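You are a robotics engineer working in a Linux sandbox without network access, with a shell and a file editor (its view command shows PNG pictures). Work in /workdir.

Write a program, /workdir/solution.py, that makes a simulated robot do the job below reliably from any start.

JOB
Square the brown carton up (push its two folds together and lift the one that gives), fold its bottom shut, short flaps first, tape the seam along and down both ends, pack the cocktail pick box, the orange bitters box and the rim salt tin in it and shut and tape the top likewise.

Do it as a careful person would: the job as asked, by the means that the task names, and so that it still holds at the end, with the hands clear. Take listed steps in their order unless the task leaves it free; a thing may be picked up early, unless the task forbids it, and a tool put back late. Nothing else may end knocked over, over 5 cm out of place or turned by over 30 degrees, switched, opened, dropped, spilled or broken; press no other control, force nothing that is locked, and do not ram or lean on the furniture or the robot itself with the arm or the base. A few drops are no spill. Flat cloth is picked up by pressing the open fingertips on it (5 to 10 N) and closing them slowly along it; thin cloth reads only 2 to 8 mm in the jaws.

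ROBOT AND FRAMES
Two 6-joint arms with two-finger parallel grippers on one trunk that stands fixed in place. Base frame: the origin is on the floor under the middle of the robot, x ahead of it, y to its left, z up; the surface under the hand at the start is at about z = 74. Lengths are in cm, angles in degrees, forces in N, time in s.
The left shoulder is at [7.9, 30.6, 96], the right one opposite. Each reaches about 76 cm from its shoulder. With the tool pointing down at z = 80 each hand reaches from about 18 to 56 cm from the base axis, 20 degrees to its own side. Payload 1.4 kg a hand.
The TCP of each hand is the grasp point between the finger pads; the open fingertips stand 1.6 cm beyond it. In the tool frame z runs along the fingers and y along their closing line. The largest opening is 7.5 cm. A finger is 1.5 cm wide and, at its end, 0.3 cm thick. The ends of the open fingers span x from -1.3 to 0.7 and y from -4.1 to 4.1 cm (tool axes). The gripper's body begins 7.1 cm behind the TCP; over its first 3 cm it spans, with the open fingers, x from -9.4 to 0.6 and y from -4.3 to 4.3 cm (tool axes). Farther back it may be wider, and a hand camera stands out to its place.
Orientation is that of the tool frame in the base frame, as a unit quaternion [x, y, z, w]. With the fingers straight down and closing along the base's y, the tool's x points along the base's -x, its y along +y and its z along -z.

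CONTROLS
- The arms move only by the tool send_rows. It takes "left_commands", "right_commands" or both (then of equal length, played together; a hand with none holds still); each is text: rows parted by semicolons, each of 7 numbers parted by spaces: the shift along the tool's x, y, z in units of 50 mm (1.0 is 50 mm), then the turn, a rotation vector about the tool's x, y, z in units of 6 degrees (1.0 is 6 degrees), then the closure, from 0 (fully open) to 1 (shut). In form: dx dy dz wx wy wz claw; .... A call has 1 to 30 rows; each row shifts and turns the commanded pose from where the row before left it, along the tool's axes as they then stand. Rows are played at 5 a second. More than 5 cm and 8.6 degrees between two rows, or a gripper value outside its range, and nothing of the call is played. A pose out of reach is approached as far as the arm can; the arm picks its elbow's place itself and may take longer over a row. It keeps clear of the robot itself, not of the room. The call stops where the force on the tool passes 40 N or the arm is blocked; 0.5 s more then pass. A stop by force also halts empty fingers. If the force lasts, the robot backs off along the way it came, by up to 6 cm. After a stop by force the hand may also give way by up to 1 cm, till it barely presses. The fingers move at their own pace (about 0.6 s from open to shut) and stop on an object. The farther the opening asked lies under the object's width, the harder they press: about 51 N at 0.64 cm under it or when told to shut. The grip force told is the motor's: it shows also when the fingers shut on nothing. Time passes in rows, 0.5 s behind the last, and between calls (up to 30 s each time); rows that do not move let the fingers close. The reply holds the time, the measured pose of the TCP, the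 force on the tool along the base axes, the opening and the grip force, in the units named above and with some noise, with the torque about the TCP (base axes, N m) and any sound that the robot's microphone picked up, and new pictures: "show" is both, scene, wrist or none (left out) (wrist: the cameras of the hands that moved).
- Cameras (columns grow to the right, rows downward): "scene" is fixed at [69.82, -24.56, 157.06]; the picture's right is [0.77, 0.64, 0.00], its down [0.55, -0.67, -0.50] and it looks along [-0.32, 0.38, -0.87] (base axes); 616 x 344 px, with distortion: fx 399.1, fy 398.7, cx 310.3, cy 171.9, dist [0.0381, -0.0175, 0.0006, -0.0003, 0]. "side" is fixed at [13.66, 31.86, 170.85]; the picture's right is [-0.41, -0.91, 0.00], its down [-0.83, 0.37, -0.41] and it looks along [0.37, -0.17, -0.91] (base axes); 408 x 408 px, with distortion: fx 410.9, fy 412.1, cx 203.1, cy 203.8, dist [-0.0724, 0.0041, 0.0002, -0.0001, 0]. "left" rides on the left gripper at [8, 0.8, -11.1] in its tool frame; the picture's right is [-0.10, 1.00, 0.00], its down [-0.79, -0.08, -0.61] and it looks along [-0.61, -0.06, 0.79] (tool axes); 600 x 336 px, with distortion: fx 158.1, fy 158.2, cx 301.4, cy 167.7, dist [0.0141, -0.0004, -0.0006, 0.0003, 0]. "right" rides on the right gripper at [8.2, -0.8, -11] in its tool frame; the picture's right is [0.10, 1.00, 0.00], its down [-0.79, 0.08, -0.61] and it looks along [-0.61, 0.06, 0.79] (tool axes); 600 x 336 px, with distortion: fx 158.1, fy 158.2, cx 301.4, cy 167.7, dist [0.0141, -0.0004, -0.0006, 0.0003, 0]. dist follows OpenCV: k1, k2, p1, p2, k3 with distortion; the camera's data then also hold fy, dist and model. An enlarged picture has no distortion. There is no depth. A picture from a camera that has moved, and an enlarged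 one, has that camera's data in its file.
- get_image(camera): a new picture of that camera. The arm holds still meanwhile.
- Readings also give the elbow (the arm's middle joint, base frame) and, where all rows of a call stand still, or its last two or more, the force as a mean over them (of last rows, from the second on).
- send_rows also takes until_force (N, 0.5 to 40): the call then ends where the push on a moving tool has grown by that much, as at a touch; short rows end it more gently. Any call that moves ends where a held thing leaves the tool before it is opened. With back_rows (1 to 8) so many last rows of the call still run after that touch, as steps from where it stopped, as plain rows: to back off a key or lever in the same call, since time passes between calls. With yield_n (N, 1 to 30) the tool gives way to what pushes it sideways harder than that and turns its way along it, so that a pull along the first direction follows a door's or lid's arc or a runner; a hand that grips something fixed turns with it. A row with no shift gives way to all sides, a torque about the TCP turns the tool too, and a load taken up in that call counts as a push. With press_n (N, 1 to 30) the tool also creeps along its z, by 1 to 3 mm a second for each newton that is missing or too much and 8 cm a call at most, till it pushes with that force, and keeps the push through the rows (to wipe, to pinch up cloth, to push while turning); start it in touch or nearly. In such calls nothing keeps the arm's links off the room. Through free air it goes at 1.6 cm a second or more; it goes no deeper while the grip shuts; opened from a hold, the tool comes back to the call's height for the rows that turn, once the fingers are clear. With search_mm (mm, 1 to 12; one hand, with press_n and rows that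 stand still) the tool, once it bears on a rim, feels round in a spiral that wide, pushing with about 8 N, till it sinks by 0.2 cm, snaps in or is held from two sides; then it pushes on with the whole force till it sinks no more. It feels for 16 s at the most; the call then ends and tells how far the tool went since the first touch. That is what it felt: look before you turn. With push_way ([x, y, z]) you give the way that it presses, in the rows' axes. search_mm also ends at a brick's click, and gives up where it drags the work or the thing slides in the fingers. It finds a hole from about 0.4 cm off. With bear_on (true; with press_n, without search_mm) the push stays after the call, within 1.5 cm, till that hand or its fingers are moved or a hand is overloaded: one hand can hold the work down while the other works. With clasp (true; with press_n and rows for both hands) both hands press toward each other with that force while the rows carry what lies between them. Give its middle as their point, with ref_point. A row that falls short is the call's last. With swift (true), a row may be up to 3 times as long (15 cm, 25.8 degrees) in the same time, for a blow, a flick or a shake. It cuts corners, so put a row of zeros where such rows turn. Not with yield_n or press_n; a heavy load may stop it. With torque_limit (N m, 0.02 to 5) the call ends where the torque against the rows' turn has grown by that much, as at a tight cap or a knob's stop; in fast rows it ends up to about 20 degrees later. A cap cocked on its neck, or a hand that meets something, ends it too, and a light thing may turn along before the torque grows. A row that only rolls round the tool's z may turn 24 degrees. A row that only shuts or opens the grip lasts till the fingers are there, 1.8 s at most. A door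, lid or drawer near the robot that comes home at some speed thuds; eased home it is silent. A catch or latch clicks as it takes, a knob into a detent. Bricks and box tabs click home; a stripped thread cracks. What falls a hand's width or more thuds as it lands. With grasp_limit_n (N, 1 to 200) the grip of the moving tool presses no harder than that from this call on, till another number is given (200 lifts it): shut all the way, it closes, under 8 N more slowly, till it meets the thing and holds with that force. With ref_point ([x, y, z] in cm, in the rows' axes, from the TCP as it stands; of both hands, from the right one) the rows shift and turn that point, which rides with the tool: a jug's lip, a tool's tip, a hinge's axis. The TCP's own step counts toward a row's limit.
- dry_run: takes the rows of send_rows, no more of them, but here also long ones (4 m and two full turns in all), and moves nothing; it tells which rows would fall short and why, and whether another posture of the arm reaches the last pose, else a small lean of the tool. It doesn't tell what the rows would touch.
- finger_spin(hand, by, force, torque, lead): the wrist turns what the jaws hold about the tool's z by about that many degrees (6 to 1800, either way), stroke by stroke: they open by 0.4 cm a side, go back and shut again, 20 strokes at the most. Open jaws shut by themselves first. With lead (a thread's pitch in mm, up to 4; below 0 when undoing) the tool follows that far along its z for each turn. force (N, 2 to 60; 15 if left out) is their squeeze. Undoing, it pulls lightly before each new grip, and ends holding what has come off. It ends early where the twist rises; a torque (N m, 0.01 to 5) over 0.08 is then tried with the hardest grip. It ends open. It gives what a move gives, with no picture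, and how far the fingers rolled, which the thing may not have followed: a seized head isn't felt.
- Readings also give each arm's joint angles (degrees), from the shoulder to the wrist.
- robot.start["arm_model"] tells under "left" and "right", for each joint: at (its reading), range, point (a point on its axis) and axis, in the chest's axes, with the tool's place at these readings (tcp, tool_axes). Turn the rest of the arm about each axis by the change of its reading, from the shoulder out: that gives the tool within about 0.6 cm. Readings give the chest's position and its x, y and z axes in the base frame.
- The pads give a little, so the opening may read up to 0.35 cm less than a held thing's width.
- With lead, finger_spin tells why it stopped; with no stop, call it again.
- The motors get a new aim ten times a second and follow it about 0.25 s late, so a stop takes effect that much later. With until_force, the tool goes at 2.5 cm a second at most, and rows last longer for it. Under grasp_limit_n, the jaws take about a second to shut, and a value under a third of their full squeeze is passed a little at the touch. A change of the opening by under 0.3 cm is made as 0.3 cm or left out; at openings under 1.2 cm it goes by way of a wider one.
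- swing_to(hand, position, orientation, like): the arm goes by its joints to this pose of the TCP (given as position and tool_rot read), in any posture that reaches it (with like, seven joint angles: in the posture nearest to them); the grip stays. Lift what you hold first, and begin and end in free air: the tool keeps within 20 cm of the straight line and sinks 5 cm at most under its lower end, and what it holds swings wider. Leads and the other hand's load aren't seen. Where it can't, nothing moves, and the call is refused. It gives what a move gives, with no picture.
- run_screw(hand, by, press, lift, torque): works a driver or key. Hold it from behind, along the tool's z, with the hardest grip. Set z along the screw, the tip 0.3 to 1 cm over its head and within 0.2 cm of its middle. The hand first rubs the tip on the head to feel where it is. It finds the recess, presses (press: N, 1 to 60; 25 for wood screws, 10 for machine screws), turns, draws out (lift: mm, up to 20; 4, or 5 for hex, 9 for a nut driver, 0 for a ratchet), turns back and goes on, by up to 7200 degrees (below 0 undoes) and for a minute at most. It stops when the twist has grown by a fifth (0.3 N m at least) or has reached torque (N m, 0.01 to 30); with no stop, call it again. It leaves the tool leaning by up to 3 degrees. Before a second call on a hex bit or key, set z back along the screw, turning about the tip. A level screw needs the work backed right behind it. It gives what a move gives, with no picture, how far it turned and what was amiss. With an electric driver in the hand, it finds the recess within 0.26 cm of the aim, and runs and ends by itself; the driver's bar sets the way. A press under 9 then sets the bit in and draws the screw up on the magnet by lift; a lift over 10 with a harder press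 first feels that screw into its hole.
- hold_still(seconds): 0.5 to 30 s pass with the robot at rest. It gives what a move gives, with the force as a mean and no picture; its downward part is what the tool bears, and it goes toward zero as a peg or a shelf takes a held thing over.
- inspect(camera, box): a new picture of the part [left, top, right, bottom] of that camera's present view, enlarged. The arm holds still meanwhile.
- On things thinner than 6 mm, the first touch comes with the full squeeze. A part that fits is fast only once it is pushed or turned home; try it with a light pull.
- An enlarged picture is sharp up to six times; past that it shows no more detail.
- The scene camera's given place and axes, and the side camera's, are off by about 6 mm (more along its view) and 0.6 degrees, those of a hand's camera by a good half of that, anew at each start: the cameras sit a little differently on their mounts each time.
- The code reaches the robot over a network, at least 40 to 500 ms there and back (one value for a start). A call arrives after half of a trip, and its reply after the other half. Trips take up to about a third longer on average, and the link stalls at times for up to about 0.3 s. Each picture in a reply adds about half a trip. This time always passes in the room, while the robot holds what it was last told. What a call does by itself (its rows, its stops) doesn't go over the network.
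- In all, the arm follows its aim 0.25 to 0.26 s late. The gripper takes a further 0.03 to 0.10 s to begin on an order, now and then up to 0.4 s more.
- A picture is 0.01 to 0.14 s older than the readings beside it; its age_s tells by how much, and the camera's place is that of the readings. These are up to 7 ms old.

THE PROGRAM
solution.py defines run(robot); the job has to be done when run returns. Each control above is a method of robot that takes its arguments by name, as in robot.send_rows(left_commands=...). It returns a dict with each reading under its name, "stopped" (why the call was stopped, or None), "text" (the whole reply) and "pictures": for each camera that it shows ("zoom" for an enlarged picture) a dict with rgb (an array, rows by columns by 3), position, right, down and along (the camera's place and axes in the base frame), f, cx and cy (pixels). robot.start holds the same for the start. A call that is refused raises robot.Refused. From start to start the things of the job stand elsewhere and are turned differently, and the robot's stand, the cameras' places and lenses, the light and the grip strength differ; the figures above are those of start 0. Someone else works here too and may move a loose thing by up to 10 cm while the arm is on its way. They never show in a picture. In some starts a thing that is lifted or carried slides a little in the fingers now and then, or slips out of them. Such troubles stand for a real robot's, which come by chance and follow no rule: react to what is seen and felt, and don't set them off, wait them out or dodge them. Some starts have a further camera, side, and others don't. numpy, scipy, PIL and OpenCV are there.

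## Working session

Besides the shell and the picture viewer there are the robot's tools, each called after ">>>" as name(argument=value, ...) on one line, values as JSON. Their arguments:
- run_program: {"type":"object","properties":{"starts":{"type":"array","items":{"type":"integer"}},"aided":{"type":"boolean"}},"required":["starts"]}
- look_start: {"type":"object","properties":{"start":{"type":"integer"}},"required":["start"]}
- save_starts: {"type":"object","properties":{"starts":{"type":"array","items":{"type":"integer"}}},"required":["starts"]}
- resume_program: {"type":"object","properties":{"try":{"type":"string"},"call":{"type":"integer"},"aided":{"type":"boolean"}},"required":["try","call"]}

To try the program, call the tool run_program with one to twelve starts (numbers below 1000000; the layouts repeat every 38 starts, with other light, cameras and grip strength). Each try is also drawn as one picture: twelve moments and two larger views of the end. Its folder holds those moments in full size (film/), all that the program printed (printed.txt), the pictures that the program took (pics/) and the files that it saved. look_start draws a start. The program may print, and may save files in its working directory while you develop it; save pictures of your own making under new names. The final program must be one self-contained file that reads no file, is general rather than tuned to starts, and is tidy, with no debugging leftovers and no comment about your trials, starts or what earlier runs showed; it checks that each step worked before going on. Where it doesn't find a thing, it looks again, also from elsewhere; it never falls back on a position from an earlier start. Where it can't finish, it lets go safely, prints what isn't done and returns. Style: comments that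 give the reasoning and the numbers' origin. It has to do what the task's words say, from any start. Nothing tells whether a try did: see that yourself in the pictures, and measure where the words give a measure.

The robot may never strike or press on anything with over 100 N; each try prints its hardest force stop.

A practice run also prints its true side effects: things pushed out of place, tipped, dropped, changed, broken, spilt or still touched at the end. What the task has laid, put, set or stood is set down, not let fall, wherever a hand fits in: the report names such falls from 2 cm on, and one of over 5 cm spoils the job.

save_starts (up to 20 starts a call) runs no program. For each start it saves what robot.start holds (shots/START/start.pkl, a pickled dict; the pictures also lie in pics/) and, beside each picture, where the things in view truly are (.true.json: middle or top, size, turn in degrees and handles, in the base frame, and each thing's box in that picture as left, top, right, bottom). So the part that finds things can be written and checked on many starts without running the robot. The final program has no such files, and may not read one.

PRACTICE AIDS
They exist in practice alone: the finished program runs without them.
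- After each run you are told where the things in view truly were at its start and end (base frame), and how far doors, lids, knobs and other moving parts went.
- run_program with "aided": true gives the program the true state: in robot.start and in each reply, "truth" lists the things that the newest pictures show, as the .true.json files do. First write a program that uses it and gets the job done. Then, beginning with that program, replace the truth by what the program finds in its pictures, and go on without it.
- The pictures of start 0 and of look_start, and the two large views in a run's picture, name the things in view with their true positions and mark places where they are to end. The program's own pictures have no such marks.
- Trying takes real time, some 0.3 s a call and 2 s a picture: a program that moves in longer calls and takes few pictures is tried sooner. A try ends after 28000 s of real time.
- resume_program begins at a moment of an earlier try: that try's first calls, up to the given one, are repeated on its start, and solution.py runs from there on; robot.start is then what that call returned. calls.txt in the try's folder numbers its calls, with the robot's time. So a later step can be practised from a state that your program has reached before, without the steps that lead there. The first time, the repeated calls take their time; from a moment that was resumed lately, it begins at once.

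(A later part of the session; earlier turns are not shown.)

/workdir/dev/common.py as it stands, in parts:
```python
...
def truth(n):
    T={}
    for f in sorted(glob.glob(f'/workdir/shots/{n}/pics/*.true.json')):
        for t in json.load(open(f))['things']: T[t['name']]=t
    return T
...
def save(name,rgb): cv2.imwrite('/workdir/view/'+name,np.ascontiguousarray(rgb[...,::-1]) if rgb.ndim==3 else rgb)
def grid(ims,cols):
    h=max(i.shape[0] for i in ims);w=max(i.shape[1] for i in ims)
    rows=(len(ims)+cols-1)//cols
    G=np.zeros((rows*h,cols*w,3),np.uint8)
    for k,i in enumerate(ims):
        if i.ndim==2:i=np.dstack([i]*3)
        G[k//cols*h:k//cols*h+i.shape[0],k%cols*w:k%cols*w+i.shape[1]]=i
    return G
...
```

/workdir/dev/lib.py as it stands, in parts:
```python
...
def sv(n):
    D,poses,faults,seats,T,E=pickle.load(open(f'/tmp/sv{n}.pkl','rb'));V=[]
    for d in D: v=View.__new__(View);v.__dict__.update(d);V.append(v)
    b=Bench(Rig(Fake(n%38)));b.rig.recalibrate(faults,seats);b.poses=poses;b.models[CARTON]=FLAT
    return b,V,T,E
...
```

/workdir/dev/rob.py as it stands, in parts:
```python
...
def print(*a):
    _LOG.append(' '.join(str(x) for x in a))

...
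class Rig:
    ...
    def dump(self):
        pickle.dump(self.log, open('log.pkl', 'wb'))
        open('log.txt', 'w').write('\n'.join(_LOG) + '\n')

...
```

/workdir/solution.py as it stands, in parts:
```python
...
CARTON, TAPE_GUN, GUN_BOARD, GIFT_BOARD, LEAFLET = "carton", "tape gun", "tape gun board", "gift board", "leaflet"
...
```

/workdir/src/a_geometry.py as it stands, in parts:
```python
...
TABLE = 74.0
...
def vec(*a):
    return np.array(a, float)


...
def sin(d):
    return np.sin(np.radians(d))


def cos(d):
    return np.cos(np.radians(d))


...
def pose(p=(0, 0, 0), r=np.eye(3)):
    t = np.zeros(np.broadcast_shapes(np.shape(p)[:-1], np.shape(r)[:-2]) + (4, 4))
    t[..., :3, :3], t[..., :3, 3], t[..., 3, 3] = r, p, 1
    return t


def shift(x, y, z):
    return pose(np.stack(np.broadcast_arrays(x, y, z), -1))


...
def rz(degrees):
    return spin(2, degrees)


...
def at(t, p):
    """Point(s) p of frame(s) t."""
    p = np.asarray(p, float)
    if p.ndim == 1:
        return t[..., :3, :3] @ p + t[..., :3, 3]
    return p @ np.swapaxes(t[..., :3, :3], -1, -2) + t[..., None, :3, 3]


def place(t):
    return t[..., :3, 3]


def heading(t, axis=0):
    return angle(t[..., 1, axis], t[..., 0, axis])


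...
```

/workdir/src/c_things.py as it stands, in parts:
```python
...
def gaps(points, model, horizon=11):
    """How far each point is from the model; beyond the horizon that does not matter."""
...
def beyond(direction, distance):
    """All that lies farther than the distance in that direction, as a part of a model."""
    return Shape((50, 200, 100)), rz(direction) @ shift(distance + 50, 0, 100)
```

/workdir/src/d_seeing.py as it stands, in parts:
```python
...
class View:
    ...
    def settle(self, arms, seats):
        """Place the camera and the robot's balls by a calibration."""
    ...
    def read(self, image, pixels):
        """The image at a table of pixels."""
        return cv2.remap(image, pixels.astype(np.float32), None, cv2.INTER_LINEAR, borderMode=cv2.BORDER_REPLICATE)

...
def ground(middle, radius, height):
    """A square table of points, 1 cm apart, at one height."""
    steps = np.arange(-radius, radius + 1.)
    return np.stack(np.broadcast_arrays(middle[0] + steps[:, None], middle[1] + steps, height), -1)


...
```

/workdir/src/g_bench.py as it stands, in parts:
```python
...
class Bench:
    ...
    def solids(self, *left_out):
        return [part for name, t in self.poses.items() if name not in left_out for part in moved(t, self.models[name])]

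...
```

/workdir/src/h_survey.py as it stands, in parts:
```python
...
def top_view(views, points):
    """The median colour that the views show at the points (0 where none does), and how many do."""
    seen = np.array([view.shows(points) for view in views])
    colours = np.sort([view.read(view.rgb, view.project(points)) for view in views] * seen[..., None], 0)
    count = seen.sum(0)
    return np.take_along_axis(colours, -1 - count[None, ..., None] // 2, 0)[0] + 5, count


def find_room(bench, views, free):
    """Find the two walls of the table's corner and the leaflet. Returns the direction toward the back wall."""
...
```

```bash
cd /workdir; cat src/h_survey.py; cat dev/hook.py dev/lib.py dev/t9.py dev/B dev/y1.py L F 2>/dev/null
```

```text
# ---------------------------------------------------------------- the survey

CAMERA = shift(8, 0, -11) @ ry(-37.5) @ rz(90)  # a hand's camera in the tool's frame


def lookouts(bench, hand, middle, count):
    """Postures, as unlike each other as may be, in which the hand's camera looks down at the middle."""
    rig = bench.rig
    q = bench.random.uniform(LOW + 12, HIGH - 12, (200000, 6))
    q[:, 0] = angle(*(middle - MOUNT[hand])[1::-1]) + q[:, 0] / 3
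    eyes = rig.arms[hand].tool(q) @ CAMERA
    x, y, z = at(inv(eyes), middle).T
    # The fingers fill the lower half of the picture.
    aimed = (np.abs(x) < .7 * z) & (np.abs(y + .45 * z) < .22 * z) & (z > 23) & (z < 45)
    sights = place(eyes) - middle
    q = q[aimed & (unit(sights)[:, 2] > .65) & (gaps(middle + sights / 4, TRUNK) > 3)]
    q = q[bench.room(hand)(q) > 3.5]
    chosen = list(q[:1])
    while len(chosen) < min(count, len(q)):
        chosen.append(q[norm((q[:, None] - chosen) / q.std(0)).min(1).argmax()])
    return chosen


def tour(bench, hand, middle, count):
    views, postures = [], lookouts(bench, hand, middle, count)
    while postures:
        bench.go(hand, postures.pop(norm(postures - bench.rig.aim[hand]).argmin()))
        views.append(bench.rig.view(hand))
    bench.go(hand, PARKED)
    return views


def aligned(view, flat):
    """The flat carton's outline in a view whose camera may be several degrees off; None if it does not show."""
    seeming, _ = find(FLAT, [view], place(flat), 8, heading(flat) + np.arange(-12, 13, 6))
    view.eye = flat @ inv(seeming) @ view.eye
    view.balls = at(flat @ inv(seeming), view.balls)
    model = moved(flat, FLAT)
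    for reach in (1.5, .8, .4, .3):
        outline = Outline(view, model).match(reach)
        x = solve(lambda x: outline.misses(model, view.eye @ nudge(x)), np.zeros(6), (2, 2, 2, 4, 4, 4), reach / 2)
        view.balls = at(view.eye @ nudge(x) @ inv(view.eye), view.balls)
        view.eye = view.eye @ nudge(x)
    agreed = (np.abs(outline.misses(model)) < .2).sum()
    return outline if agreed > max(50, .65 * len(outline.part)) else None


def adjust(bench, outlines, names, scales):
    """Fit the arms' faults, the fixed cameras' seats and the named things' places to the outlines."""
    rig, poses = bench.rig, [bench.poses[name] for name in names]
    cameras = list(HANDS) + list(rig.seats)
    x = [rig.arms[hand].faults - FAULTS for hand in HANDS] + list(rig.seats.values()) + [np.zeros(3 * len(names))]
    cuts = np.cumsum([len(part) for part in x])[:-1]
    spread = np.concatenate(2 * [FAULT_SPREADS] + len(rig.seats) * [(.6, .6, 1, .6, .6, .6)] + len(names) * [(3, 3, 10)])

    @functools.cache
    def model(slides):
        return [part for name, t, slide in zip(names, poses, np.reshape(slides, (-1, 3)))
                for part in moved(slid(t, slide), bench.models[name])]

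    @functools.cache
    def seen_by(camera, faults, slides):
        mine = [outline for outline in outlines if outline.view.camera == camera]
        if not mine:
            return []
        told = np.array([outline.view.told for outline in mine])
        if camera in HANDS:
            read, way = np.array([outline.view.stance[camera][:2] for outline in mine]).transpose(1, 0, 2)
            eyes = hand_eye(Arm(camera, FAULTS + faults), read, way, told)
        else:
            eyes = told @ nudge(faults)
        return np.concatenate([outline.misses(model(slides), eye) for outline, eye in zip(mine, eyes)])

    def misses(x):
        *faults, slides = map(tuple, np.split(x, cuts))
        return np.concatenate([seen_by(camera, mine, slides) for camera, mine in zip(cameras, faults)])

    x = np.concatenate(x)
    for scale in scales:
        x = solve(misses, x, spread, scale, noise=.7)  # neighbouring points err alike, so each counts for little
    left, right, *seats, slides = np.split(x, cuts)
    rig.recalibrate({LEFT: FAULTS + left, RIGHT: FAULTS + right}, dict(zip(rig.seats, seats)))
    bench.poses.update({name: slid(t, slide) for name, t, slide in zip(names, poses, slides.reshape(-1, 3))})


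def refine(bench, views, reaches):
    names = [name for name in bench.poses if name != LEAFLET]
    for reach in reaches:
        model, others = bench.solids(LEAFLET), bench.solids(*names)
        outlines = [Outline(view.settle(bench.rig.arms, bench.rig.seats), model, others).match(reach) for view in views]
        adjust(bench, outlines, names, [reach / 2])
    for view in views:
        view.settle(bench.rig.arms, bench.rig.seats)


def edge_points(model):
    return np.concatenate([at(t, shape.points) for shape, t in model if shape.colour])


def top_view(views, points):
    """The median colour that the views show at the points (0 where none does), and how many do."""
    seen = np.array([view.shows(points) for view in views])
    colours = np.sort([view.read(view.rgb, view.project(points)) for view in views] * seen[..., None], 0)
    count = seen.sum(0)
    return np.take_along_axis(colours, -1 - count[None, ..., None] // 2, 0)[0] + 5, count


def find_room(bench, views, free):
    """Find the two walls of the table's corner and the leaflet. Returns the direction toward the back wall."""
    points = ground((40, 0), 85, TABLE)
    top, count = top_view(views, points)
    paint = np.where(count > 0, -dot(np.diff(top), unit(PAINT)) / top.sum(-1), np.nan)
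    rise = np.nan_to_num(np.stack(np.gradient(paint), -1)).clip(-.02, .02)

    def wall(direction):
        """The line, beyond what is known to be free, at which the table gives way to blue paint."""
        way = vec(cos(direction), sin(direction), 0)
        nearest = int((free @ way).max())
        sums = np.bincount(np.maximum(np.int32(points @ way + .5) - nearest, 0).ravel(), (rise @ way[:2]).ravel(), 2)[1:]
        return sums.max(), nearest + 1 + sums.argmax()

    lines, ahead = [wall(direction) for direction in range(360)], int(heading(bench.poses[CARTON]))
    back = max(range(ahead - 55, ahead + 56), key=lambda direction: lines[direction][0] + lines[direction + 90][0])
    bench.walls = [beyond(direction, lines[direction][1]) for direction in (back, back + 90)]

    # The leaflet's foot is a white bar, 44 cm long, with grey table before it and at both its ends.
    white = np.log(top.min(-1))
    known = np.float64((count > 2) & (gaps(points, bench.solids()) > 1.5))
    possible = (gaps(points, bench.walls) > 10) & (at(rz(-back), points - place(bench.poses[CARTON]))[..., 0] > 10)

    def mean(patch):
        patch = patch / patch.sum()
        weight = cv2.filter2D(known, -1, patch)
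        return np.where(weight > .3, cv2.filter2D(white * known, -1, patch) / (weight + 1e-3), np.nan)

    best = []
    for turn in range(back - 60, back + 61, 2):
        x, y, _ = at(rz(-turn), ground((0, 0), 28, 0)).transpose(2, 0, 1)
        before = mean((np.abs(x + 2) < 1.5) & (np.abs(y) < 22))
        ends = [mean((np.abs(x) < 2) & (np.abs(y - end) < 2)) for end in (-25.5, 25.5)]
        halves = [mean((np.abs(x - 1.5) < 1.5) & (np.abs(y - half) < 11)) for half in (-11, 11)]
        scores = np.where(possible, np.nan_to_num(np.minimum(*halves) - .7 * before - .3 * np.fmax(*ends)), 0)
        best.append((scores.max(), turn, points.reshape(-1, 3)[scores.argmax()]))
    _, turn, foot = max(best)
    bench.poses[LEAFLET] = pose(foot) @ rz(turn) @ shift(-1, 0, 0)  # its lowest strip lies in shadow
    return back


def find_things(bench, views):
    """Add those of the gun, the goods and their boards that show in the views. Returns what is still missing."""
    middle = at(bench.poses[CARTON], FLAT_MIDDLE)
    for name in (PICKS, SALT, BITTERS, TAPE_GUN):
        if name not in bench.poses:
            t, share = find(MODELS[name], views, middle + (BOARD + RESTS[name]) * EZ, 62, TURNS[name], bench.solids())
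            note(name, share)
            if share > .3:
                bench.poses[name] = t
    for name, load in ((GUN_BOARD, TAPE_GUN), (GIFT_BOARD, PICKS)):
        if load in bench.poses and name not in bench.poses:
            near = vec(*place(bench.poses[load])[:2], TABLE + BOARD / 2)
            bench.poses[name], _ = find(MODELS[name], views, near, 12, range(0, 180, 8), bench.solids())
    return [name for name in MODELS if name not in bench.poses]


def survey(bench):
    """Find everything, and learn from the pictures how far the arms are from where they are read."""
    rig = bench.rig
    free = [bench.body(hand).balls(q) for hand in HANDS for q in (rig.aim[hand], PARKED)]
    rig.move({hand: [PARKED] for hand in HANDS}, 22)
    views = [rig.view(camera) for camera in rig.seats]
    flat, share = find(FLAT, views[:1], vec(35, 0, TABLE), 45, range(-80, 81, 8))
    bench.poses[CARTON], bench.models[CARTON] = flat, FLAT
    # Until the room is known, the arms stay high over ground that is known to be free.
    free = np.concatenate(free + [edge_points(moved(flat, FLAT)), list(itertools.product((-6, 14), (-41, 41), [0]))])
    bench.walls = [beyond(a, (free @ (cos(a), sin(a), 0)).max() + 7) for a in range(0, 360, 20)]
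    bench.walls += moved(shift(0, 0, 7), TABLE_TOP)
    middle = at(flat, FLAT_MIDDLE)
    views += [view for hand in HANDS for view in tour(bench, hand, middle, 10)]
    outlines = [outline for outline in (aligned(view, flat) for view in views) if outline]
    if min(sum(outline.view.camera == hand for outline in outlines) for hand in HANDS) < 4:
        raise Trouble("the flat carton is not found")
    adjust(bench, outlines, [CARTON], (3, 1, .3))
    refine(bench, views, (1, .4))

    back = find_room(bench, views, free)
    walls = bench.walls
    bench.walls = walls + moved(shift(0, 0, 10), TABLE_TOP)
    for aside, deeper in ((33, 3), (45, 10), (25, 20)):
        for hand, side in zip(HANDS, (1, -1)):
            views += tour(bench, hand, middle + at(rz(back), (deeper, side * aside, 0)), 3)
        missing = find_things(bench, views[:-6:2] + views[-6:])
        if not missing:
            break
    else:
        raise Trouble("not found: " + ", ".join(missing))
    refine(bench, views, (.8, .4, .3))
    # The table reaches at least as far as what lies on it. Past the job's things, others may lie.
    lying = at(rz(-back), edge_points(bench.solids(TAPE_GUN)))
    bench.off_table = [beyond(back + 180, -lying[:, 0].min())]
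    bench.walls = walls + [(Shape((200, 50, 6)), rz(back) @ shift(0, lying[:, 1].min() - 62, TABLE + 6))]
    return views


# ================= dev hook
import pickle, base64, traceback, time as _time, sys as _sys, io as _io
np.set_printoptions(precision=1, suppress=True, linewidth=220)
_LOG = []
class Spy:
    def __init__(s, robot, n=0):
        s.r, s.n, s.start, s.Refused, s.truth, s.now, s.calls = robot, n, robot.start, robot.Refused, {}, {}, []
        s.take(robot.start)
    def take(s, r):
        s.now = {t['name']: t for t in r.get('truth', [])}; s.truth.update(s.now)
    def __getattr__(s, k):
        f = getattr(s.r, k)
        def g(**kw):
            s.n += 1
            r = f(**kw); s.take(r)
            s.calls.append((s.n, k, {a: b for a, b in r.items() if a not in ('pictures', 'text')}))
            if r.get('heard'): note('   heard', r['heard'])
            return r
        return g
def note(*a):
    _LOG.append('%d ' % SPY.n + ' '.join('%.2f' % x if isinstance(x, float) else str(x) for x in a))
def ctruth():
    T = SPY.now
    a = lambda k: '%d' % round(T['brown carton ' + k]['now']) if 'brown carton ' + k in T else '-'
    c = T.get('brown carton', {})
    return ' '.join(str(x) for x in ['|C', *c.get('centre', []), 'y', c.get('yaw'), 't', c.get('tilt'), 'W', a('left wall'), 'b', *[a(k + ' bottom flap') for k in ('left', 'right', 'front', 'back')], 't', *[a(k + ' top flap') for k in ('left', 'right', 'front', 'back')]])
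class _P(pickle.Pickler):
    def persistent_id(s, o):
        if isinstance(o, Spy): return 'SPY'
        if isinstance(o, type) and globals().get(o.__name__) is o and o.__module__ == __name__: return o.__name__
class _U(pickle.Unpickler):
    def persistent_load(s, k): return globals()[k]
def dumps(o):
    b = _io.BytesIO(); _P(b).dump(o); return b.getvalue()
def loads(b): return _U(_io.BytesIO(b)).load()
def checkpoint(bench, name):
    note('== checkpoint', name); open(f'cp_{name}_{SPY.n}.pkl', 'wb').write(dumps(bench))
def zoom(bench, cam, P, half):
    v = bench.rig.view(cam); u, w = v.project(np.array(P, float)); r = half * v.focus[0] / norm(P - place(v.eye)); H, W = v.rgb.shape[:2]
    SPY.inspect(camera=cam, box=[int(max(u - r, 0)), int(max(w - r, 0)), int(min(u + r, W)), int(min(w + r, H))])
def run(robot):
    global SPY
    SPY = Spy(robot, CALL)
    try:
        if STATE:
            bench = loads(base64.b64decode(STATE))
        else:
            bench = Bench(Rig(SPY))
        main(bench)
    except Exception:
        note(''.join(traceback.format_exc().splitlines(True)[-7:]))
    finally:
        open('log.txt', 'w').write('\n'.join(_LOG) + '\n'); pickle.dump((SPY.calls, SPY.truth), open('calls.pkl', 'wb'))
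import glob as _g,os,sys,time
os.environ['OMP_NUM_THREADS']='1';os.environ['OPENBLAS_NUM_THREADS']='1'
from common import truth,start,save,grid,loadpic,ortho,pickle,json,glob
for _f in sorted(_g.glob('/workdir/src/*.py')): exec(compile(open(_f).read(),_f,'exec'))
np.set_printoptions(precision=2,suppress=True,linewidth=200)
class Fake:
    def __init__(s,n): s.start=start(n)
FLAT=moved(LYING,carton_model(2))
def trueposes(T):
    P={};T=dict(T)
    if 'red tape gun' in T: T['tape gun']=T['red tape gun']
    if 'brown carton back wall' in T:
        c=T['brown carton back wall'];a=c['axis'];yaw=T['brown carton']['yaw']+90 if 'brown carton' in T else angle(-a[1],-a[0])
        P[CARTON]=shift(*c['centre'][:2],74)@rz(yaw)@shift(0,15,0)
    for k in MODELS:
        if k in T: P[k]=pose(T[k]['centre'])@rz(T[k]['yaw']+90*(k=='tape gun board'))
    return P
def show(v,model,others=(),sc=1.5,reach=.4):
    im=cv2.resize(v.rgb.clip(0,255).astype(np.uint8),None,fx=sc,fy=sc,interpolation=cv2.INTER_CUBIC)
    o=Outline(v,model,others);a=o.pixels.copy();o.match(reach)
    for p,q,f,s in zip(a,o.pixels,o.found,o.scale):
        ok=f and norm(p-q)/s<.2
        cv2.circle(im,tuple(np.int32((p+.5)*sc).tolist()),1,(0,255,0) if ok else (255,0,255),-1)
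    return im
class _U(pickle.Unpickler):
    def persistent_load(s,k): return globals().get(k)
def load(f): return _U(open(sorted(glob.glob('/workdir/runs/'+f))[-1],'rb')).load()
def views(run):
    V=load(run+'/views.pkl')
    for v in V: v.rgb=v.rgb.astype(np.float32)
    return V
def note(*a): print(*a)
def sv(n):
    D,poses,faults,seats,T,E=pickle.load(open(f'/tmp/sv{n}.pkl','rb'));V=[]
    for d in D: v=View.__new__(View);v.__dict__.update(d);V.append(v)
    b=Bench(Rig(Fake(n%38)));b.rig.recalibrate(faults,seats);b.poses=poses;b.models[CARTON]=FLAT
    return b,V,T,E
def crop(v,P,half,size=300,model=None):
    u=v.project(P);r=half*v.focus[0]/dot(P-place(v.eye),v.eye[:3,2]);k=size/2/r
    M=np.array([[k,0,size/2-k*u[0]],[0,k,size/2-k*u[1]]]);im=cv2.warpAffine(v.rgb.clip(0,255).astype(np.uint8),M,(size,size),flags=cv2.INTER_CUBIC)
    for sh,t in model or []:
        if not hasattr(sh,'points'): sh=Shape(sh.half,CARD,sh.round)
        for p in v.project(at(t,sh.points)): cv2.circle(im,tuple(np.int32(np.round(M@[*p,1])).tolist()),1,(0,255,255),-1)
    return im
from lib import *
for n in (0,16,9,21,7,3):
    b,V,T,E=sv(n);P=b.poses;b.poses={CARTON:P[CARTON]};t0=time.time()
    for v in V: v.settle(b.rig.arms,b.rig.seats)
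    free=np.concatenate([edge_points(b.solids()),list(itertools.product((-6, 14), (-41, 41), [0]))])
    back=find_room(b,V,free);L=b.poses[LEAFLET]
    print(n,back,[round(norm(place(t)[:2])-50) for _,t in b.walls],at(L,(9.65,0,0)),heading(L),T.get('carton leaflet',{}).get('centre'),'%.1f'%(time.time()-t0))
#!/usr/bin/env python3
"""B exp.py [run checkpoint]: src + hook + exp -> solution.py"""
import sys,glob,base64
s=''.join(open(f).read() for f in sorted(glob.glob('/workdir/src/*.py')))+open('/workdir/dev/hook.py').read()
state,call=None,0
if len(sys.argv)>2:
    f=sorted(glob.glob(f'/workdir/runs/{sys.argv[2]}*/cp_{sys.argv[3]}_*.pkl'))[-1];state=base64.b64encode(open(f,'rb').read());call=int(f[:-4].split('_')[-1]);print(f)
s+=f'STATE={state!r}\nCALL={call}\nFROM={(sys.argv[3] if state else None)!r}\n'+open('/workdir/dev/'+sys.argv[1]).read()
compile(s,'s','exec');open('/workdir/solution.py','w').write(s)
def main(bench):
    rig=bench.rig; track=[]; old=Rig.move
    def move(s,paths,*a,**k):
        before={h:s.command[h] for h in paths}; old(s,paths,*a,**k)
        for h in paths: track.append((h,before[h],np.array(paths[h]),s.command[h],s.read(h)))
    Rig.move=move
    try: V=survey(bench)
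    finally: pickle.dump(track,open('track.pkl','wb'))
    for v in V: v.rgb=v.rgb.clip(0,255).astype(np.uint8)
    open('views.pkl','wb').write(dumps(V))
```

View /workdir/start0/pics/000_scene.png

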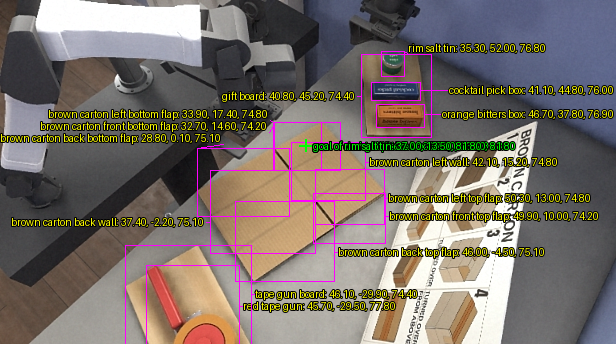

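```bash
cd /workdir/dev; cat common.py | head -60; cat ../L ../F L F 2>/dev/null | head -40; ls /tmp/sv*; cat > t10.py <<'E'
from lib import *
ims=[]
for n in (0,16,9,21,7,3):
    b,V,T,E=sv(n)
    for v in V: v.settle(b.rig.arms,b.rig.seats)
    top,count=top_view(V,ground((40,0),85,TABLE))
    pickle.dump((top,count),open(f'/tmp/top{n}.pkl','wb'))
    ims.append(cv2.resize(top[::-1,::-1].clip(0,255).astype(np.uint8),None,fx=2.5,fy=2.5))
save(grid(ims,3))
E
python3 t10.py
```

```text
import json,pickle,glob,numpy as np,cv2
def truth(n):
    T={}
    for f in sorted(glob.glob(f'/workdir/shots/{n}/pics/*.true.json')):
        for t in json.load(open(f))['things']: T[t['name']]=t
    return T
def start(n): return pickle.load(open(f'/workdir/shots/{n}/start.pkl','rb'))
def save(name,rgb): cv2.imwrite('/workdir/view/'+name,np.ascontiguousarray(rgb[...,::-1]) if rgb.ndim==3 else rgb)
def grid(ims,cols):
    h=max(i.shape[0] for i in ims);w=max(i.shape[1] for i in ims)
    rows=(len(ims)+cols-1)//cols
    G=np.zeros((rows*h,cols*w,3),np.uint8)
    for k,i in enumerate(ims):
        if i.ndim==2:i=np.dstack([i]*3)
        G[k//cols*h:k//cols*h+i.shape[0],k%cols*w:k%cols*w+i.shape[1]]=i
    return G
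def loadpic(f):
    p=json.load(open(f[:-4]+'.json'))
    for k in ('position','right','down','along'): p[k]=np.array(p[k])
    p['rgb']=cv2.imread(f)[...,::-1].copy()
    return p
def project(p,P):
    d=np.asarray(P,float)-p['position'];z=d@p['along'];x=d@p['right']/z;y=d@p['down']/z
    k1,k2,p1,p2,k3=p.get('dist',[0]*5);r=x*x+y*y;s=1+k1*r+k2*r*r+k3*r**3
    return np.stack([p['cx']+p['f']*(x*s+2*p1*x*y+p2*(r+2*x*x)),p['cy']+p.get('fy',p['f'])*(y*s+p1*(r+2*y*y)+2*p2*x*y)],-1)
def ortho(p,O,A,B,ar,br,res=30,step=1):
    a=np.arange(ar[0],ar[1],1/res);b=np.arange(br[1],br[0],-1/res)
    P=np.array(O)+a[None,:,None]*np.array(A)+b[:,None,None]*np.array(B)
    uv=project(p,P).astype(np.float32)
    im=cv2.remap(p['rgb'],uv[...,0],uv[...,1],cv2.INTER_CUBIC)
    for i in range(int(np.ceil(ar[0])),int(ar[1])+1):
        for j in range(int(np.ceil(br[0])),int(br[1])+1):
            if i%step==0 and j%step==0: cv2.circle(im,(int((i-ar[0])*res),int((br[1]-j)*res)),2 if i%5==0 and j%5==0 else 1,(0,255,255),-1)
        if i%5==0: cv2.putText(im,str(i),(int((i-ar[0])*res),12),0,0.45,(255,255,0),1)
    for j in range(int(np.ceil(br[0])),int(br[1])+1):
        if j%5==0: cv2.putText(im,str(j),(0,int((br[1]-j)*res)),0,0.45,(255,255,0),1)
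    return im
#!/bin/bash
d=/workdir/runs/${1:-$(ls /workdir/runs | tail -1)}; echo $d; cut -c1-260 $d/log.txt
#!/bin/bash
# log + pictures of the last run
cd /workdir/dev; ./L; if [ -z "$1" ]; then python3 -c "
import cv2,os
d='/workdir/runs/'+sorted(os.listdir('/workdir/runs'))[-1]
cv2.imwrite('/workdir/view/p.png',cv2.imread(d+'/film.png')[:600])"; else python3 pics.py last "$@"; fi
/tmp/sv0.pkl
/tmp/sv16.pkl
/tmp/sv21.pkl
/tmp/sv3.pkl
/tmp/sv7.pkl
/tmp/sv9.pklTraceback (most recent call last):
  File "/workdir/dev/t10.py", line 9, in <module>
    save(grid(ims,3))
    ~~~~^^^^^^^^^^^^^
TypeError: save() missing 1 required positional argument: 'rgb'
```

View /workdir/view/p.png

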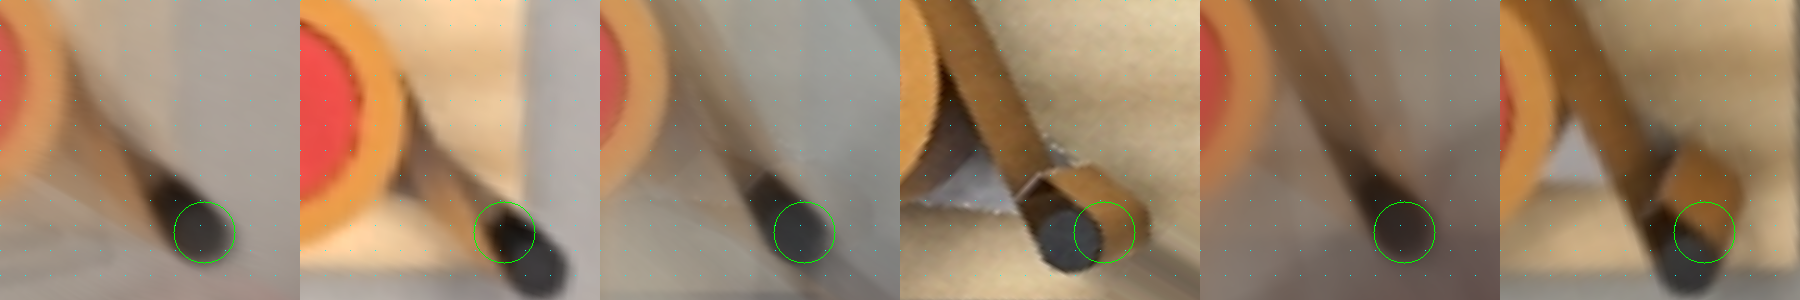

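```bash
cd /workdir/dev; sed -i "s/save(grid(ims,3))/save('p.png',grid(ims,3))/" t10.py; python3 t10.py
```

```text
(no output)
```

View /workdir/view/p.png

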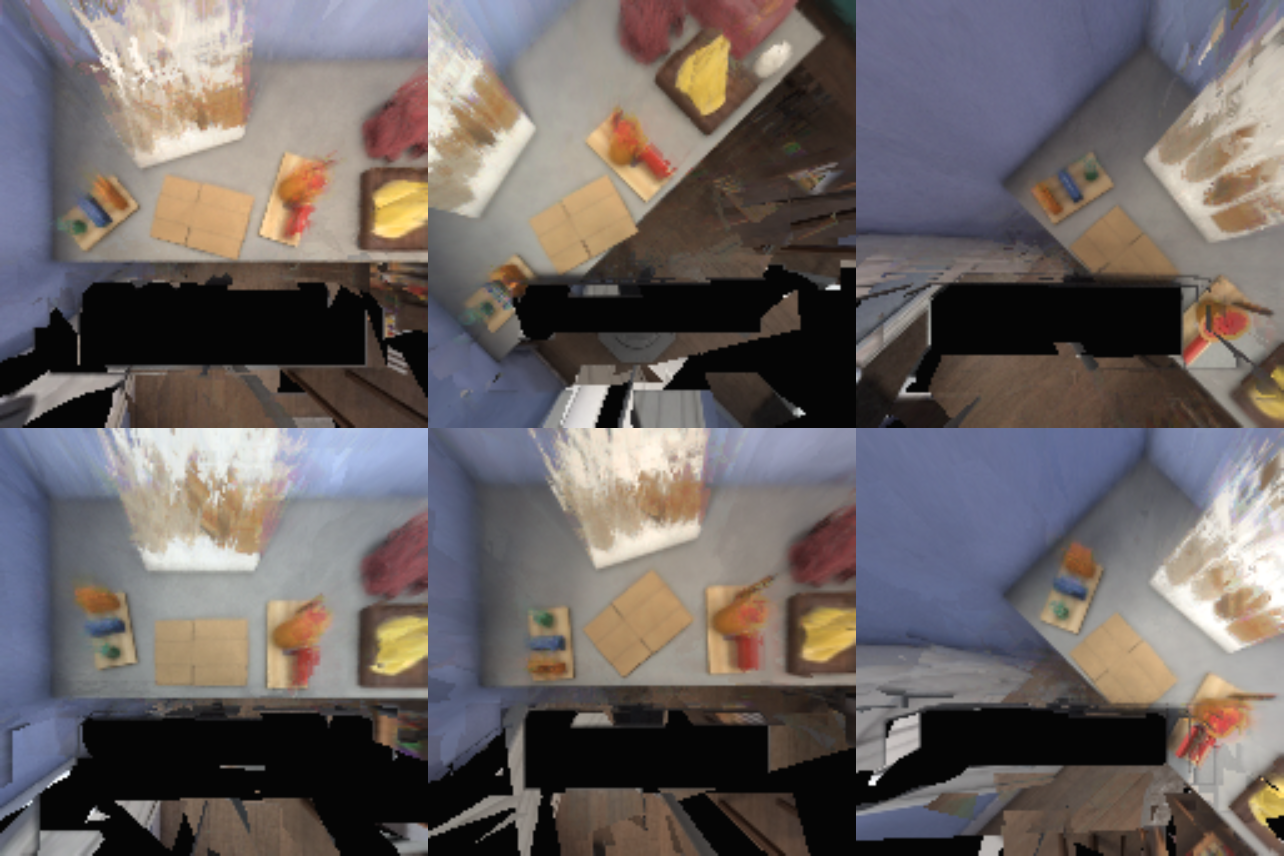

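```bash
cd /workdir; python3 - <<'E'
s=open('src/h_survey.py').read()
a=s.index('def find_room');b=s.index('def find_things')
new='''def find_room(bench, views, free):
    """Find the two walls of the table's corner and the leaflet. Returns the direction toward the back wall."""
    points = ground((40, 0), 85, TABLE)
    top, count = top_view(views, points)
    near = gaps(points, bench.solids())
    grey = np.median(top[(near > 1.5) & (near < 5) & (count > 2)], 0)
    shades = np.where(count[..., None] > 1, top / grey, np.nan)
    paint = (shades[..., 2] / shades[..., 1]).clip(1.08, 1.25)
    rise = np.nan_to_num(np.stack(np.gradient(paint), -1))

    def wall(direction):
        """The line, beyond what is known to be free, at which the table gives way to blue paint."""
        way = vec(cos(direction), sin(direction), 0)
        nearest = int((free @ way).max())
        sums = np.bincount(np.maximum(np.int32(points @ way + .5) - nearest, 0).ravel(), (rise @ way[:2]).ravel(), 2)[1:]
        return sums.max(), nearest + 1 + sums.argmax()

    lines, ahead = [wall(direction) for direction in range(360)], int(heading(bench.poses[CARTON]))
    back = max(range(ahead - 55, ahead + 56), key=lambda direction: lines[direction][0] + lines[direction + 90][0])
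    bench.walls = [beyond(direction, lines[direction][1]) for direction in (back, back + 90)]

    # The leaflet's foot is a white bar, 44 cm long, with grey table before it and at both its ends.
    white = np.nan_to_num(shades.min(-1) - 1).clip(0, .6)
    possible = (gaps(points, bench.walls) > 10) & (at(rz(-back), points - place(bench.poses[CARTON]))[..., 0] > 10)
    best = []
    for turn in range(back - 50, back + 51, 2):
        x, y, _ = at(rz(-turn), ground((0, 0), 28, 0)).transpose(2, 0, 1)
        bar = (np.abs(x - 1.5) < 1.5) & (np.abs(y) < 22)
        rim = (np.abs(x + 1) < 2.5) & (np.abs(y) < 27) & ((x < -.5) | (np.abs(y) > 23))
        scores = possible * cv2.filter2D(white, -1, bar / bar.sum() - rim / rim.sum())
        best.append((scores.max(), turn, points.reshape(-1, 3)[scores.argmax()]))
    _, turn, foot = max(best)
    bench.poses[LEAFLET] = pose(foot) @ rz(turn) @ shift(-1, 0, 0)  # its lowest strip lies in shadow
    return back


'''
open('src/h_survey.py','w').write(s[:a]+new+s[b:])
E
cd dev; python3 t9.py
```

```text
0 0 [102, 64] [73.31 10.38 74.  ] 16.0 [73.6, 11.8, 87.3] 0.9
16 45 [107, 54] [61.96 62.09 74.  ] 55.0 [60.3, 61.3, 87.3] 0.9
9 -46 [97, 56] [ 51.33 -49.82  74.  ] -52.0 [50.1, -49.7, 87.3] 0.9
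21 1 [97, 64] [77.65  4.85 74.  ] -1.0 [76.8, 4.8, 87.3] 0.9
7 0 [102, 64] [84.23  0.67 74.  ] 18.0 [83.4, 0.7, 87.3] 0.9
3 -45 [103, 59] [ 55.53 -54.67  74.  ] -41.0 [56.0, -53.5, 87.3] 0.9
```

```bash
cd /workdir/dev; for f in e2 e3 e4 e7; do echo "#### $f"; cat $f.py; done
```

```text
#### e2
def main(g):
    c = g.truth['brown carton']
    F = shift(c['centre'][0], c['centre'][1], TABLE) @ turn(EZ, c['yaw'] + 90)
    Lp = lambda y, z, s=33: F @ tip(down((0, y, z), side=-s))
    Rp = lambda y, z, s=33: F @ tip(down((0, y, z), side=s))
    g.move(left=Lp(11.5, 6), right=Rp(-27.5, 6), grip={'left': 1, 'right': 1})
    for hl, hr, who in [(0, .6, 'r'), (0, .6, 'l'), (0, .8, 'r'), (0, .4, 'r'), (.25, .6, 'r'), (.25, .8, 'l')]:
        c = g.truth['brown carton']
        F = shift(c['centre'][0], c['centre'][1], TABLE) @ turn(EZ, c['yaw'] + 90)
        g.move(left=Lp(11.5, 2), right=Rp(-26.7, 2))
        g.move(left=Lp(11.2, -.1), right=Rp(-26.7, -.4), speed=5, wait=2)
        zl, zr = [at(g.read(h), (0, 0, 1.6))[2] - TABLE for h in HANDS]
        print('==', hl, hr, who, 'table %.2f %.2f' % (zl, zr))
        g.move(left=[Lp(11.2, zl + hl)] * 2, right=[Rp(-26.7, zr + hr), Rp(-25.3, zr + hr)], speed=4, wait=1)
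        for f, up in ((6, 0), (15, 0), (15, 3), (27, 3), (27, 6), (4, 0)):
            ul, ur = (up, 0) if who == 'l' else (0, up)
            way = unit(F[:3, 1] * 36 + EZ * (ul - ur))
            g.move(left=loaded('left', Lp(11.2, zl + hl + ul), -f * way), right=loaded('right', Rp(-25.3, zr + hr + ur), f * way), speed=4, spin=15, wait=1)
            print('f%d up%d' % (f, up), 'h %.2f %.2f' % tuple(at(g.read(h), (0, 0, 1.6))[2] - TABLE - z for h, z in zip(HANDS, (zl, zr))), g.force('right').round(), g.carton(False)[:44])
            if g.wall() > 4: break
        if g.wall() > 4: break
        g.move(left=Lp(11.5, zl + .3), right=Rp(-26.5, zr + hr), speed=8)
        g.move(left=Lp(11.5, 2), right=Rp(-26.7, 2))
    g.carton()
#### e3
def main(g):
    c = g.truth['brown carton']
    F = shift(c['centre'][0], c['centre'][1], TABLE) @ turn(EZ, c['yaw'] + 90)
    def pair(th, f):
        a, b = max(th - 90, 0), min(th, 90)
        A = vec(0, -10.5 + 21 * cos(a), .35 + 21 * sin(a)); C = vec(0, -10.5 - 15 * cos(b), .35 + 15 * sin(b))
        way = F[:3, :3] @ unit(A - C)
        return (loaded('left', F @ tip(down(A + [0, .4, 0.1], side=-33 - min(th, 90) / 12)), -f * way), loaded('right', F @ tip(down(C + [0, -.2, -.1], side=33)), f * way))
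    for th, f in [(20, 8), (35, 6), (50, 4), (70, 3), (90, 3), (100, 3), (110, 3), (120, 3), (130, 3), (130, 0), (120, 0), (110, 0), (100, 0), (90, 0)]:
        l, r = pair(th, f)
        g.move(left=l, right=r, speed=5, wait=1); g.tell('a%d' % th, c=1)
    g.move(left=shift(0, 2, 1) @ l, right=shift(0, -6, 2) @ r, speed=5); g.carton()
    g.note(g.robot.hold_still(seconds=20)); g.carton()
#### e4
def main(g):
    F = shift(35.1, 13.0, TABLE) @ turn(EZ, 0)
    def pair(th, f):
        a, b = max(th - 90, 0), min(th, 90)
        A = vec(0, -10.5 + 21 * cos(a), .35 + 21 * sin(a)); C = vec(0, -10.5 - 15 * cos(b), .35 + 15 * sin(b))
        way = F[:3, :3] @ unit(A - C)
        return (loaded('left', F @ tip(down(A + [0, .4, 0.1], side=-33 - min(th, 90) / 12)), -f * way), loaded('right', F @ tip(down(C + [0, -.2, -.1], side=33)), f * way))
    for th, f in [(140, 3), (147, 3), (154, 3)]:
        l, r = pair(th, f)
        g.move(left=l, right=r, speed=5, wait=1); g.tell('a%d' % th, c=1)
    g.zoom('scene',(35,10,88),22)
    for th, f in [(140, 1), (120, 0), (105, 0), (90, 0)]:
        l, r = pair(th, f)
        g.move(left=l, right=r, speed=5, wait=1); g.tell('a%d' % th, c=1)
    g.move(left=shift(0, 2, 1) @ l, right=shift(0, -6, 2) @ r, speed=5); g.carton()
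    g.zoom('scene',(35,10,88),22)
#### e7
def main(g):
    c = g.truth['brown carton']
    C = shift(c['centre'][0], c['centre'][1] + .15, TABLE + 7.85) @ turn(EZ, c['yaw'] + 90)
    def pinch(C, gap, f, pitch):
        w = C[:3, 1]
        return dict(left=loaded('left', C @ tip(down((0, 10.85 + gap, 0), 0, 0, 0)) @ shift(0, 0, 1.6) @ turn(EY, -pitch) @ turn(EX, 40) @ shift(0, 0, -1.6), -f * w),
                    right=loaded('right', C @ tip(down((0, -10.85 - gap, 0))) @ shift(0, 0, 1.6) @ turn(EY, -pitch) @ turn(EX, -40) @ shift(0, 0, -1.6), f * w))
    def go(*ps, **k):
        g.move(left=[p['left'] for p in ps], right=[p['right'] for p in ps], **k); g.tell(c=1)
    go(pinch(shift(0, 0, 4) @ C, 2.5, 0, 30), pinch(C, 2, 0, 55))
    go(pinch(C, .2, 6, 55), speed=4, spin=15, wait=1)
    g.zoom('scene', (35, 10, 84), 25)
    D = shift(37, 5, TABLE + 16)
    go(pinch(shift(0, 0, 8) @ C, .2, 6, 55), pinch(D, .2, 6, 55), speed=8)
    go(*[pinch(D @ turn(EY, a), .2, 6, 55) for a in range(10, 91, 10)], spin=25)
    g.zoom('scene', (35, 10, 84), 25)
    E = shift(37, 5, TABLE + 12.7) @ turn(EY, 90)
    go(pinch(E, .2, 6, 55), speed=4, wait=1)
    go(pinch(E, 2, 0, 55), speed=4, wait=1)
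    g.zoom('scene', (35, 10, 84), 25); g.zoom('side', (35, 10, 84), 25)
```

```bash
cd /workdir/dev; for f in e10 e12 e13 e14; do echo "#### $f"; cat $f.py; done; python3 - <<'E'
from common import *
T=truth(0)
for k,v in T.items(): print({a:b for a,b in v.items() if a!='box'})
E
```

```text
#### e10
def main(g):
    C = shift(35.3, 5.2, 91.3) @ turn(EZ, -1)
    def go(*ps, **k):
        g.move(left=[p['left'] for p in ps], right=[p['right'] for p in ps], **k); g.tell(c=1)
    def both(y, z, t=0):
        return dict(left=C @ tip(down((-4.3, y, z), side=-t)), right=C @ tip(down((-4.3, -y, z), side=t)))
    G = lambda w: dict(grip={h: 1 - w / 7.5 for h in HANDS})
    go(both(8.4, 4), **G(5.8))
    go(both(8.4, -1), speed=5)
    go(both(8.7, -2.5), speed=4, **G(5))
    g.zoom('scene', (35, 5, 92), 22)
    go(both(9.2, -3.5), speed=4, wait=1, **G(4))
    go(both(9.5, -4.2), speed=4, wait=1, **G(3.2))
    go(both(9.8, -4.6), speed=4, wait=1, **G(2.4))
    go(both(10.1, -4.8), speed=4, wait=1, **G(1.8))
    g.zoom('scene', (35, 5, 92), 22)
    go(both(9.2, -3.5), speed=4, wait=1, **G(4))
    go(both(8.4, 4), **G(5.8))
    g.zoom('scene', (35, 5, 92), 22); g.zoom('side', (35, 5, 92), 22)
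#### e12
def main(g):
    g.move(left=shift(0, 0, 3) @ g.aim['left'])
    C = standing(g)
    Lh = lambda y, z: C @ tip(down((0, y, z), -90, 45))
    g.move(left=Lh(3, 8)); g.tell(c=1)
    for z, f, w in ((3, 0, 7.5), (2.5, 3, 7.5), (1.5, 9, 6.5), (.2, 12, 6), (.2, 16, 6)):
        g.move(left=loaded('left', Lh(3, z + .4), -f * EZ), speed=4, spin=15, wait=2, grip=dict(left=1 - w / 7.5)); g.tell('f%d' % f, ['left'], c=1)
    g.zoom('scene', (35, 5, 92), 22); g.look('scene')
    t = g.truth['red tape gun']
    G = shift(t['centre']) @ turn(EZ, t['yaw'])
    H = down((-8, -1.7, 0), 0, 10)
    g.move(right=[G @ shift(0, 0, 7) @ H, G @ H], speed=12)
    g.move(grip={'right': 1}, wait=5)
    up = shift(0, 0, 1.5)
    g.move(right=[up @ G @ turn(EZ, a) @ H for a in range(0, -91, -15)] + [G @ turn(EZ, -90) @ H], speed=10); print(gunpose(g))
    g.move(grip={'right': 0}, wait=4)
    g.move(right=shift(0, 0, 7) @ g.aim['right']); print(gunpose(g))
    t = g.truth['red tape gun']
    G = shift(t['centre']) @ turn(EZ, t['yaw'])
    H = down((-6.5, -1.7, 0), 180, 0)
    g.move(right=[G @ shift(0, 0, 7) @ down((-7, -1.7, 0), 90), G @ shift(0, 0, 7) @ H, G @ H], speed=12)
    g.move(grip={'right': 1}, wait=5); g.tell(c=1)
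    g.move(right=shift(0, 0, 7) @ g.aim['right'], speed=10); print(gunpose(g))
    g.look('scene')
#### e13
def main(g):
    S = shift(34.4, 4.25, 91.9) @ turn(EZ, 113)
    H = down((-6.5, -1.7, 0), 180, 0)
    R = lambda s, z, psi, fs=0, fz=0: weigh(S @ gunat(s, z, psi) @ H, H, S[:3, :3] @ vec(fs, 0, fz))
    def step(*a, pic=0, **k):
        g.move(right=R(*a), speed=4, spin=15, wait=1); g.tell(str(a), ['right'], c=1)
        t = g.truth['red tape gun']
        print('     gun err', at(inv(S), t['centre']) - gunat(*a[:3])[:3, 3], 'roller read', at(inv(S) @ g.read('right') @ inv(H), (14.1, -5, 0)))
        if pic: g.zoom('scene', at(S, (-10, 0, 0)), 9)
    a = shift(0, 0, 9) @ g.aim['right']
    g.move(right=[a] + jpath('right', a, R(-18, 0, 15)))
    step(-13, -4.5, 15, pic=1)
    step(-12, -4.5, 15, 3, pic=1)
    step(-12, -2, 15, 3)
    step(-12, 0, 15, 3, pic=1)
    step(-11, 1.4, 15, 1, -1)
    step(-8, 1.3, 15, 0, -4, pic=1)
    step(-6, 4, 15, 0, 0, pic=1)
#### e14
def main(g):
    S = shift(34.4, 4.25, 91.9) @ turn(EZ, 113)
    H = down((-6.5, -1.7, 0), 180, 0)
    R = lambda s, z, psi, fs=0, fz=0: weigh(S @ gunat(s, z, psi) @ H, H, S[:3, :3] @ vec(fs, 0, fz))
    def step(*a, pic=0, **k):
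        g.move(right=R(*a), speed=4, spin=15, wait=1); g.tell(str(a), ['right'], c=1)
        print('     roller read', at(inv(S) @ g.read('right') @ inv(H), (14.1, -5, 0)))
        if pic: g.zoom('side', at(S, (11, 0, -3)), 6)
    step(10.5, -4.5, -48, pic=1)
    step(9.5, -4.5, -48, pic=1)
    step(9.5, -4.5, -35, pic=1)
    step(9.5, -4.5, -20, pic=1)
    step(9.5, -4.5, -5, pic=1)
    step(15, 2, -25, pic=1)
{'name': 'brown carton', 'centre': [41.3, 12.3, 74.2], 'size': [21.0, 10.1, 0.4], 'yaw': -105.0, 'tilt': 0, 'foot_top_z': [74.0, 74.3]}
{'name': 'cocktail pick box', 'centre': [41.1, 44.8, 76.0], 'size': [12.0, 4.5, 2.2], 'yaw': -141.0, 'tilt': 0, 'foot_top_z': [74.9, 77.1]}
{'name': 'brown carton inside', 'top': [37.0, 13.5, 81.8], 'size': [19.8, 13.8], 'yaw': -105.0}
{'name': 'orange bitters box', 'centre': [46.7, 37.8, 76.9], 'size': [11.0, 4.0, 4.0], 'yaw': -141.0, 'tilt': 0, 'foot_top_z': [74.9, 78.9]}
{'name': 'rim salt tin', 'centre': [35.3, 52.0, 76.8], 'size': [5.5, 5.5, 3.8], 'yaw': -141.0, 'tilt': 0, 'foot_top_z': [74.9, 78.7]}
{'name': 'brown carton back bottom flap', 'centre': [28.8, 0.1, 75.1], 'handles': [[25.1, -2.4, 75.1]], 'moves': 'turns', 'axis': [-0.26, -0.97, 0.0], 'pivot': [32.5, -0.9, 75.1], 'now': 0.0, 'shut_open': [90.0, 0.0]}
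{'name': 'brown carton back wall', 'centre': [37.4, -2.2, 75.1], 'moves': 'turns', 'axis': [-0.97, 0.26, 0.0], 'pivot': [34.7, -12.3, 74.9], 'now': 178.0, 'shut_open': [90.0, 0.0]}
{'name': 'gift board', 'centre': [40.8, 45.2, 74.4], 'size': [16.0, 28.0, 0.9], 'yaw': -141.0, 'tilt': 0, 'foot_top_z': [74.0, 74.9]}
{'name': 'brown carton front bottom flap', 'centre': [32.7, 14.6, 74.2], 'handles': [[30.7, 18.7, 74.2]], 'moves': 'turns', 'axis': [0.26, 0.97, 0.0], 'pivot': [36.4, 13.6, 74.2], 'now': 0.0, 'shut_open': [90.0, 0.0]}
{'name': 'brown carton back top flap', 'centre': [46.0, -4.5, 75.1], 'handles': [[48.9, -5.2, 75.1]], 'moves': 'turns', 'axis': [0.26, 0.97, 0.0], 'pivot': [42.3, -3.5, 75.1], 'now': 0.0, 'shut_open': [90.0, 0.0]}
{'name': 'brown carton left bottom flap', 'centre': [33.9, 17.4, 74.8], 'handles': [[30.4, 15.9, 74.9]], 'moves': 'turns', 'axis': [-0.26, -0.97, 0.03], 'pivot': [37.6, 16.4, 74.8], 'now': 0.0, 'shut_open': [90.0, 0.0]}
{'name': 'brown carton left wall', 'centre': [42.1, 15.2, 74.8], 'moves': 'turns', 'axis': [-0.97, 0.26, 0.0], 'pivot': [40.1, 8.0, 74.9], 'now': 2.0, 'shut_open': [90.0, 0.0]}
{'name': 'brown carton front top flap', 'centre': [49.9, 10.0, 74.2], 'handles': [[52.8, 9.2, 74.2]], 'moves': 'turns', 'axis': [-0.26, -0.97, 0.0], 'pivot': [46.2, 11.0, 74.2], 'now': 0.0, 'shut_open': [90.0, 0.0]}
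{'name': 'brown carton left top flap', 'centre': [50.3, 13.0, 74.8], 'handles': [[53.2, 12.2, 74.8]], 'moves': 'turns', 'axis': [0.26, 0.97, -0.03], 'pivot': [46.6, 14.0, 74.8], 'now': 0.0, 'shut_open': [90.0, 0.0]}
{'name': 'red tape gun', 'centre': [45.7, -29.5, 77.8], 'size': [30.7, 12.5, 5.8], 'yaw': -17.0, 'tilt': 0, 'foot_top_z': [74.9, 80.7], 'handles': [[36.3, -28.4, 77.8]]}
{'name': 'tape gun board', 'centre': [46.1, -29.9, 74.4], 'size': [16.0, 34.0, 0.9], 'yaw': -107.0, 'tilt': 0, 'foot_top_z': [74.0, 74.9]}
```

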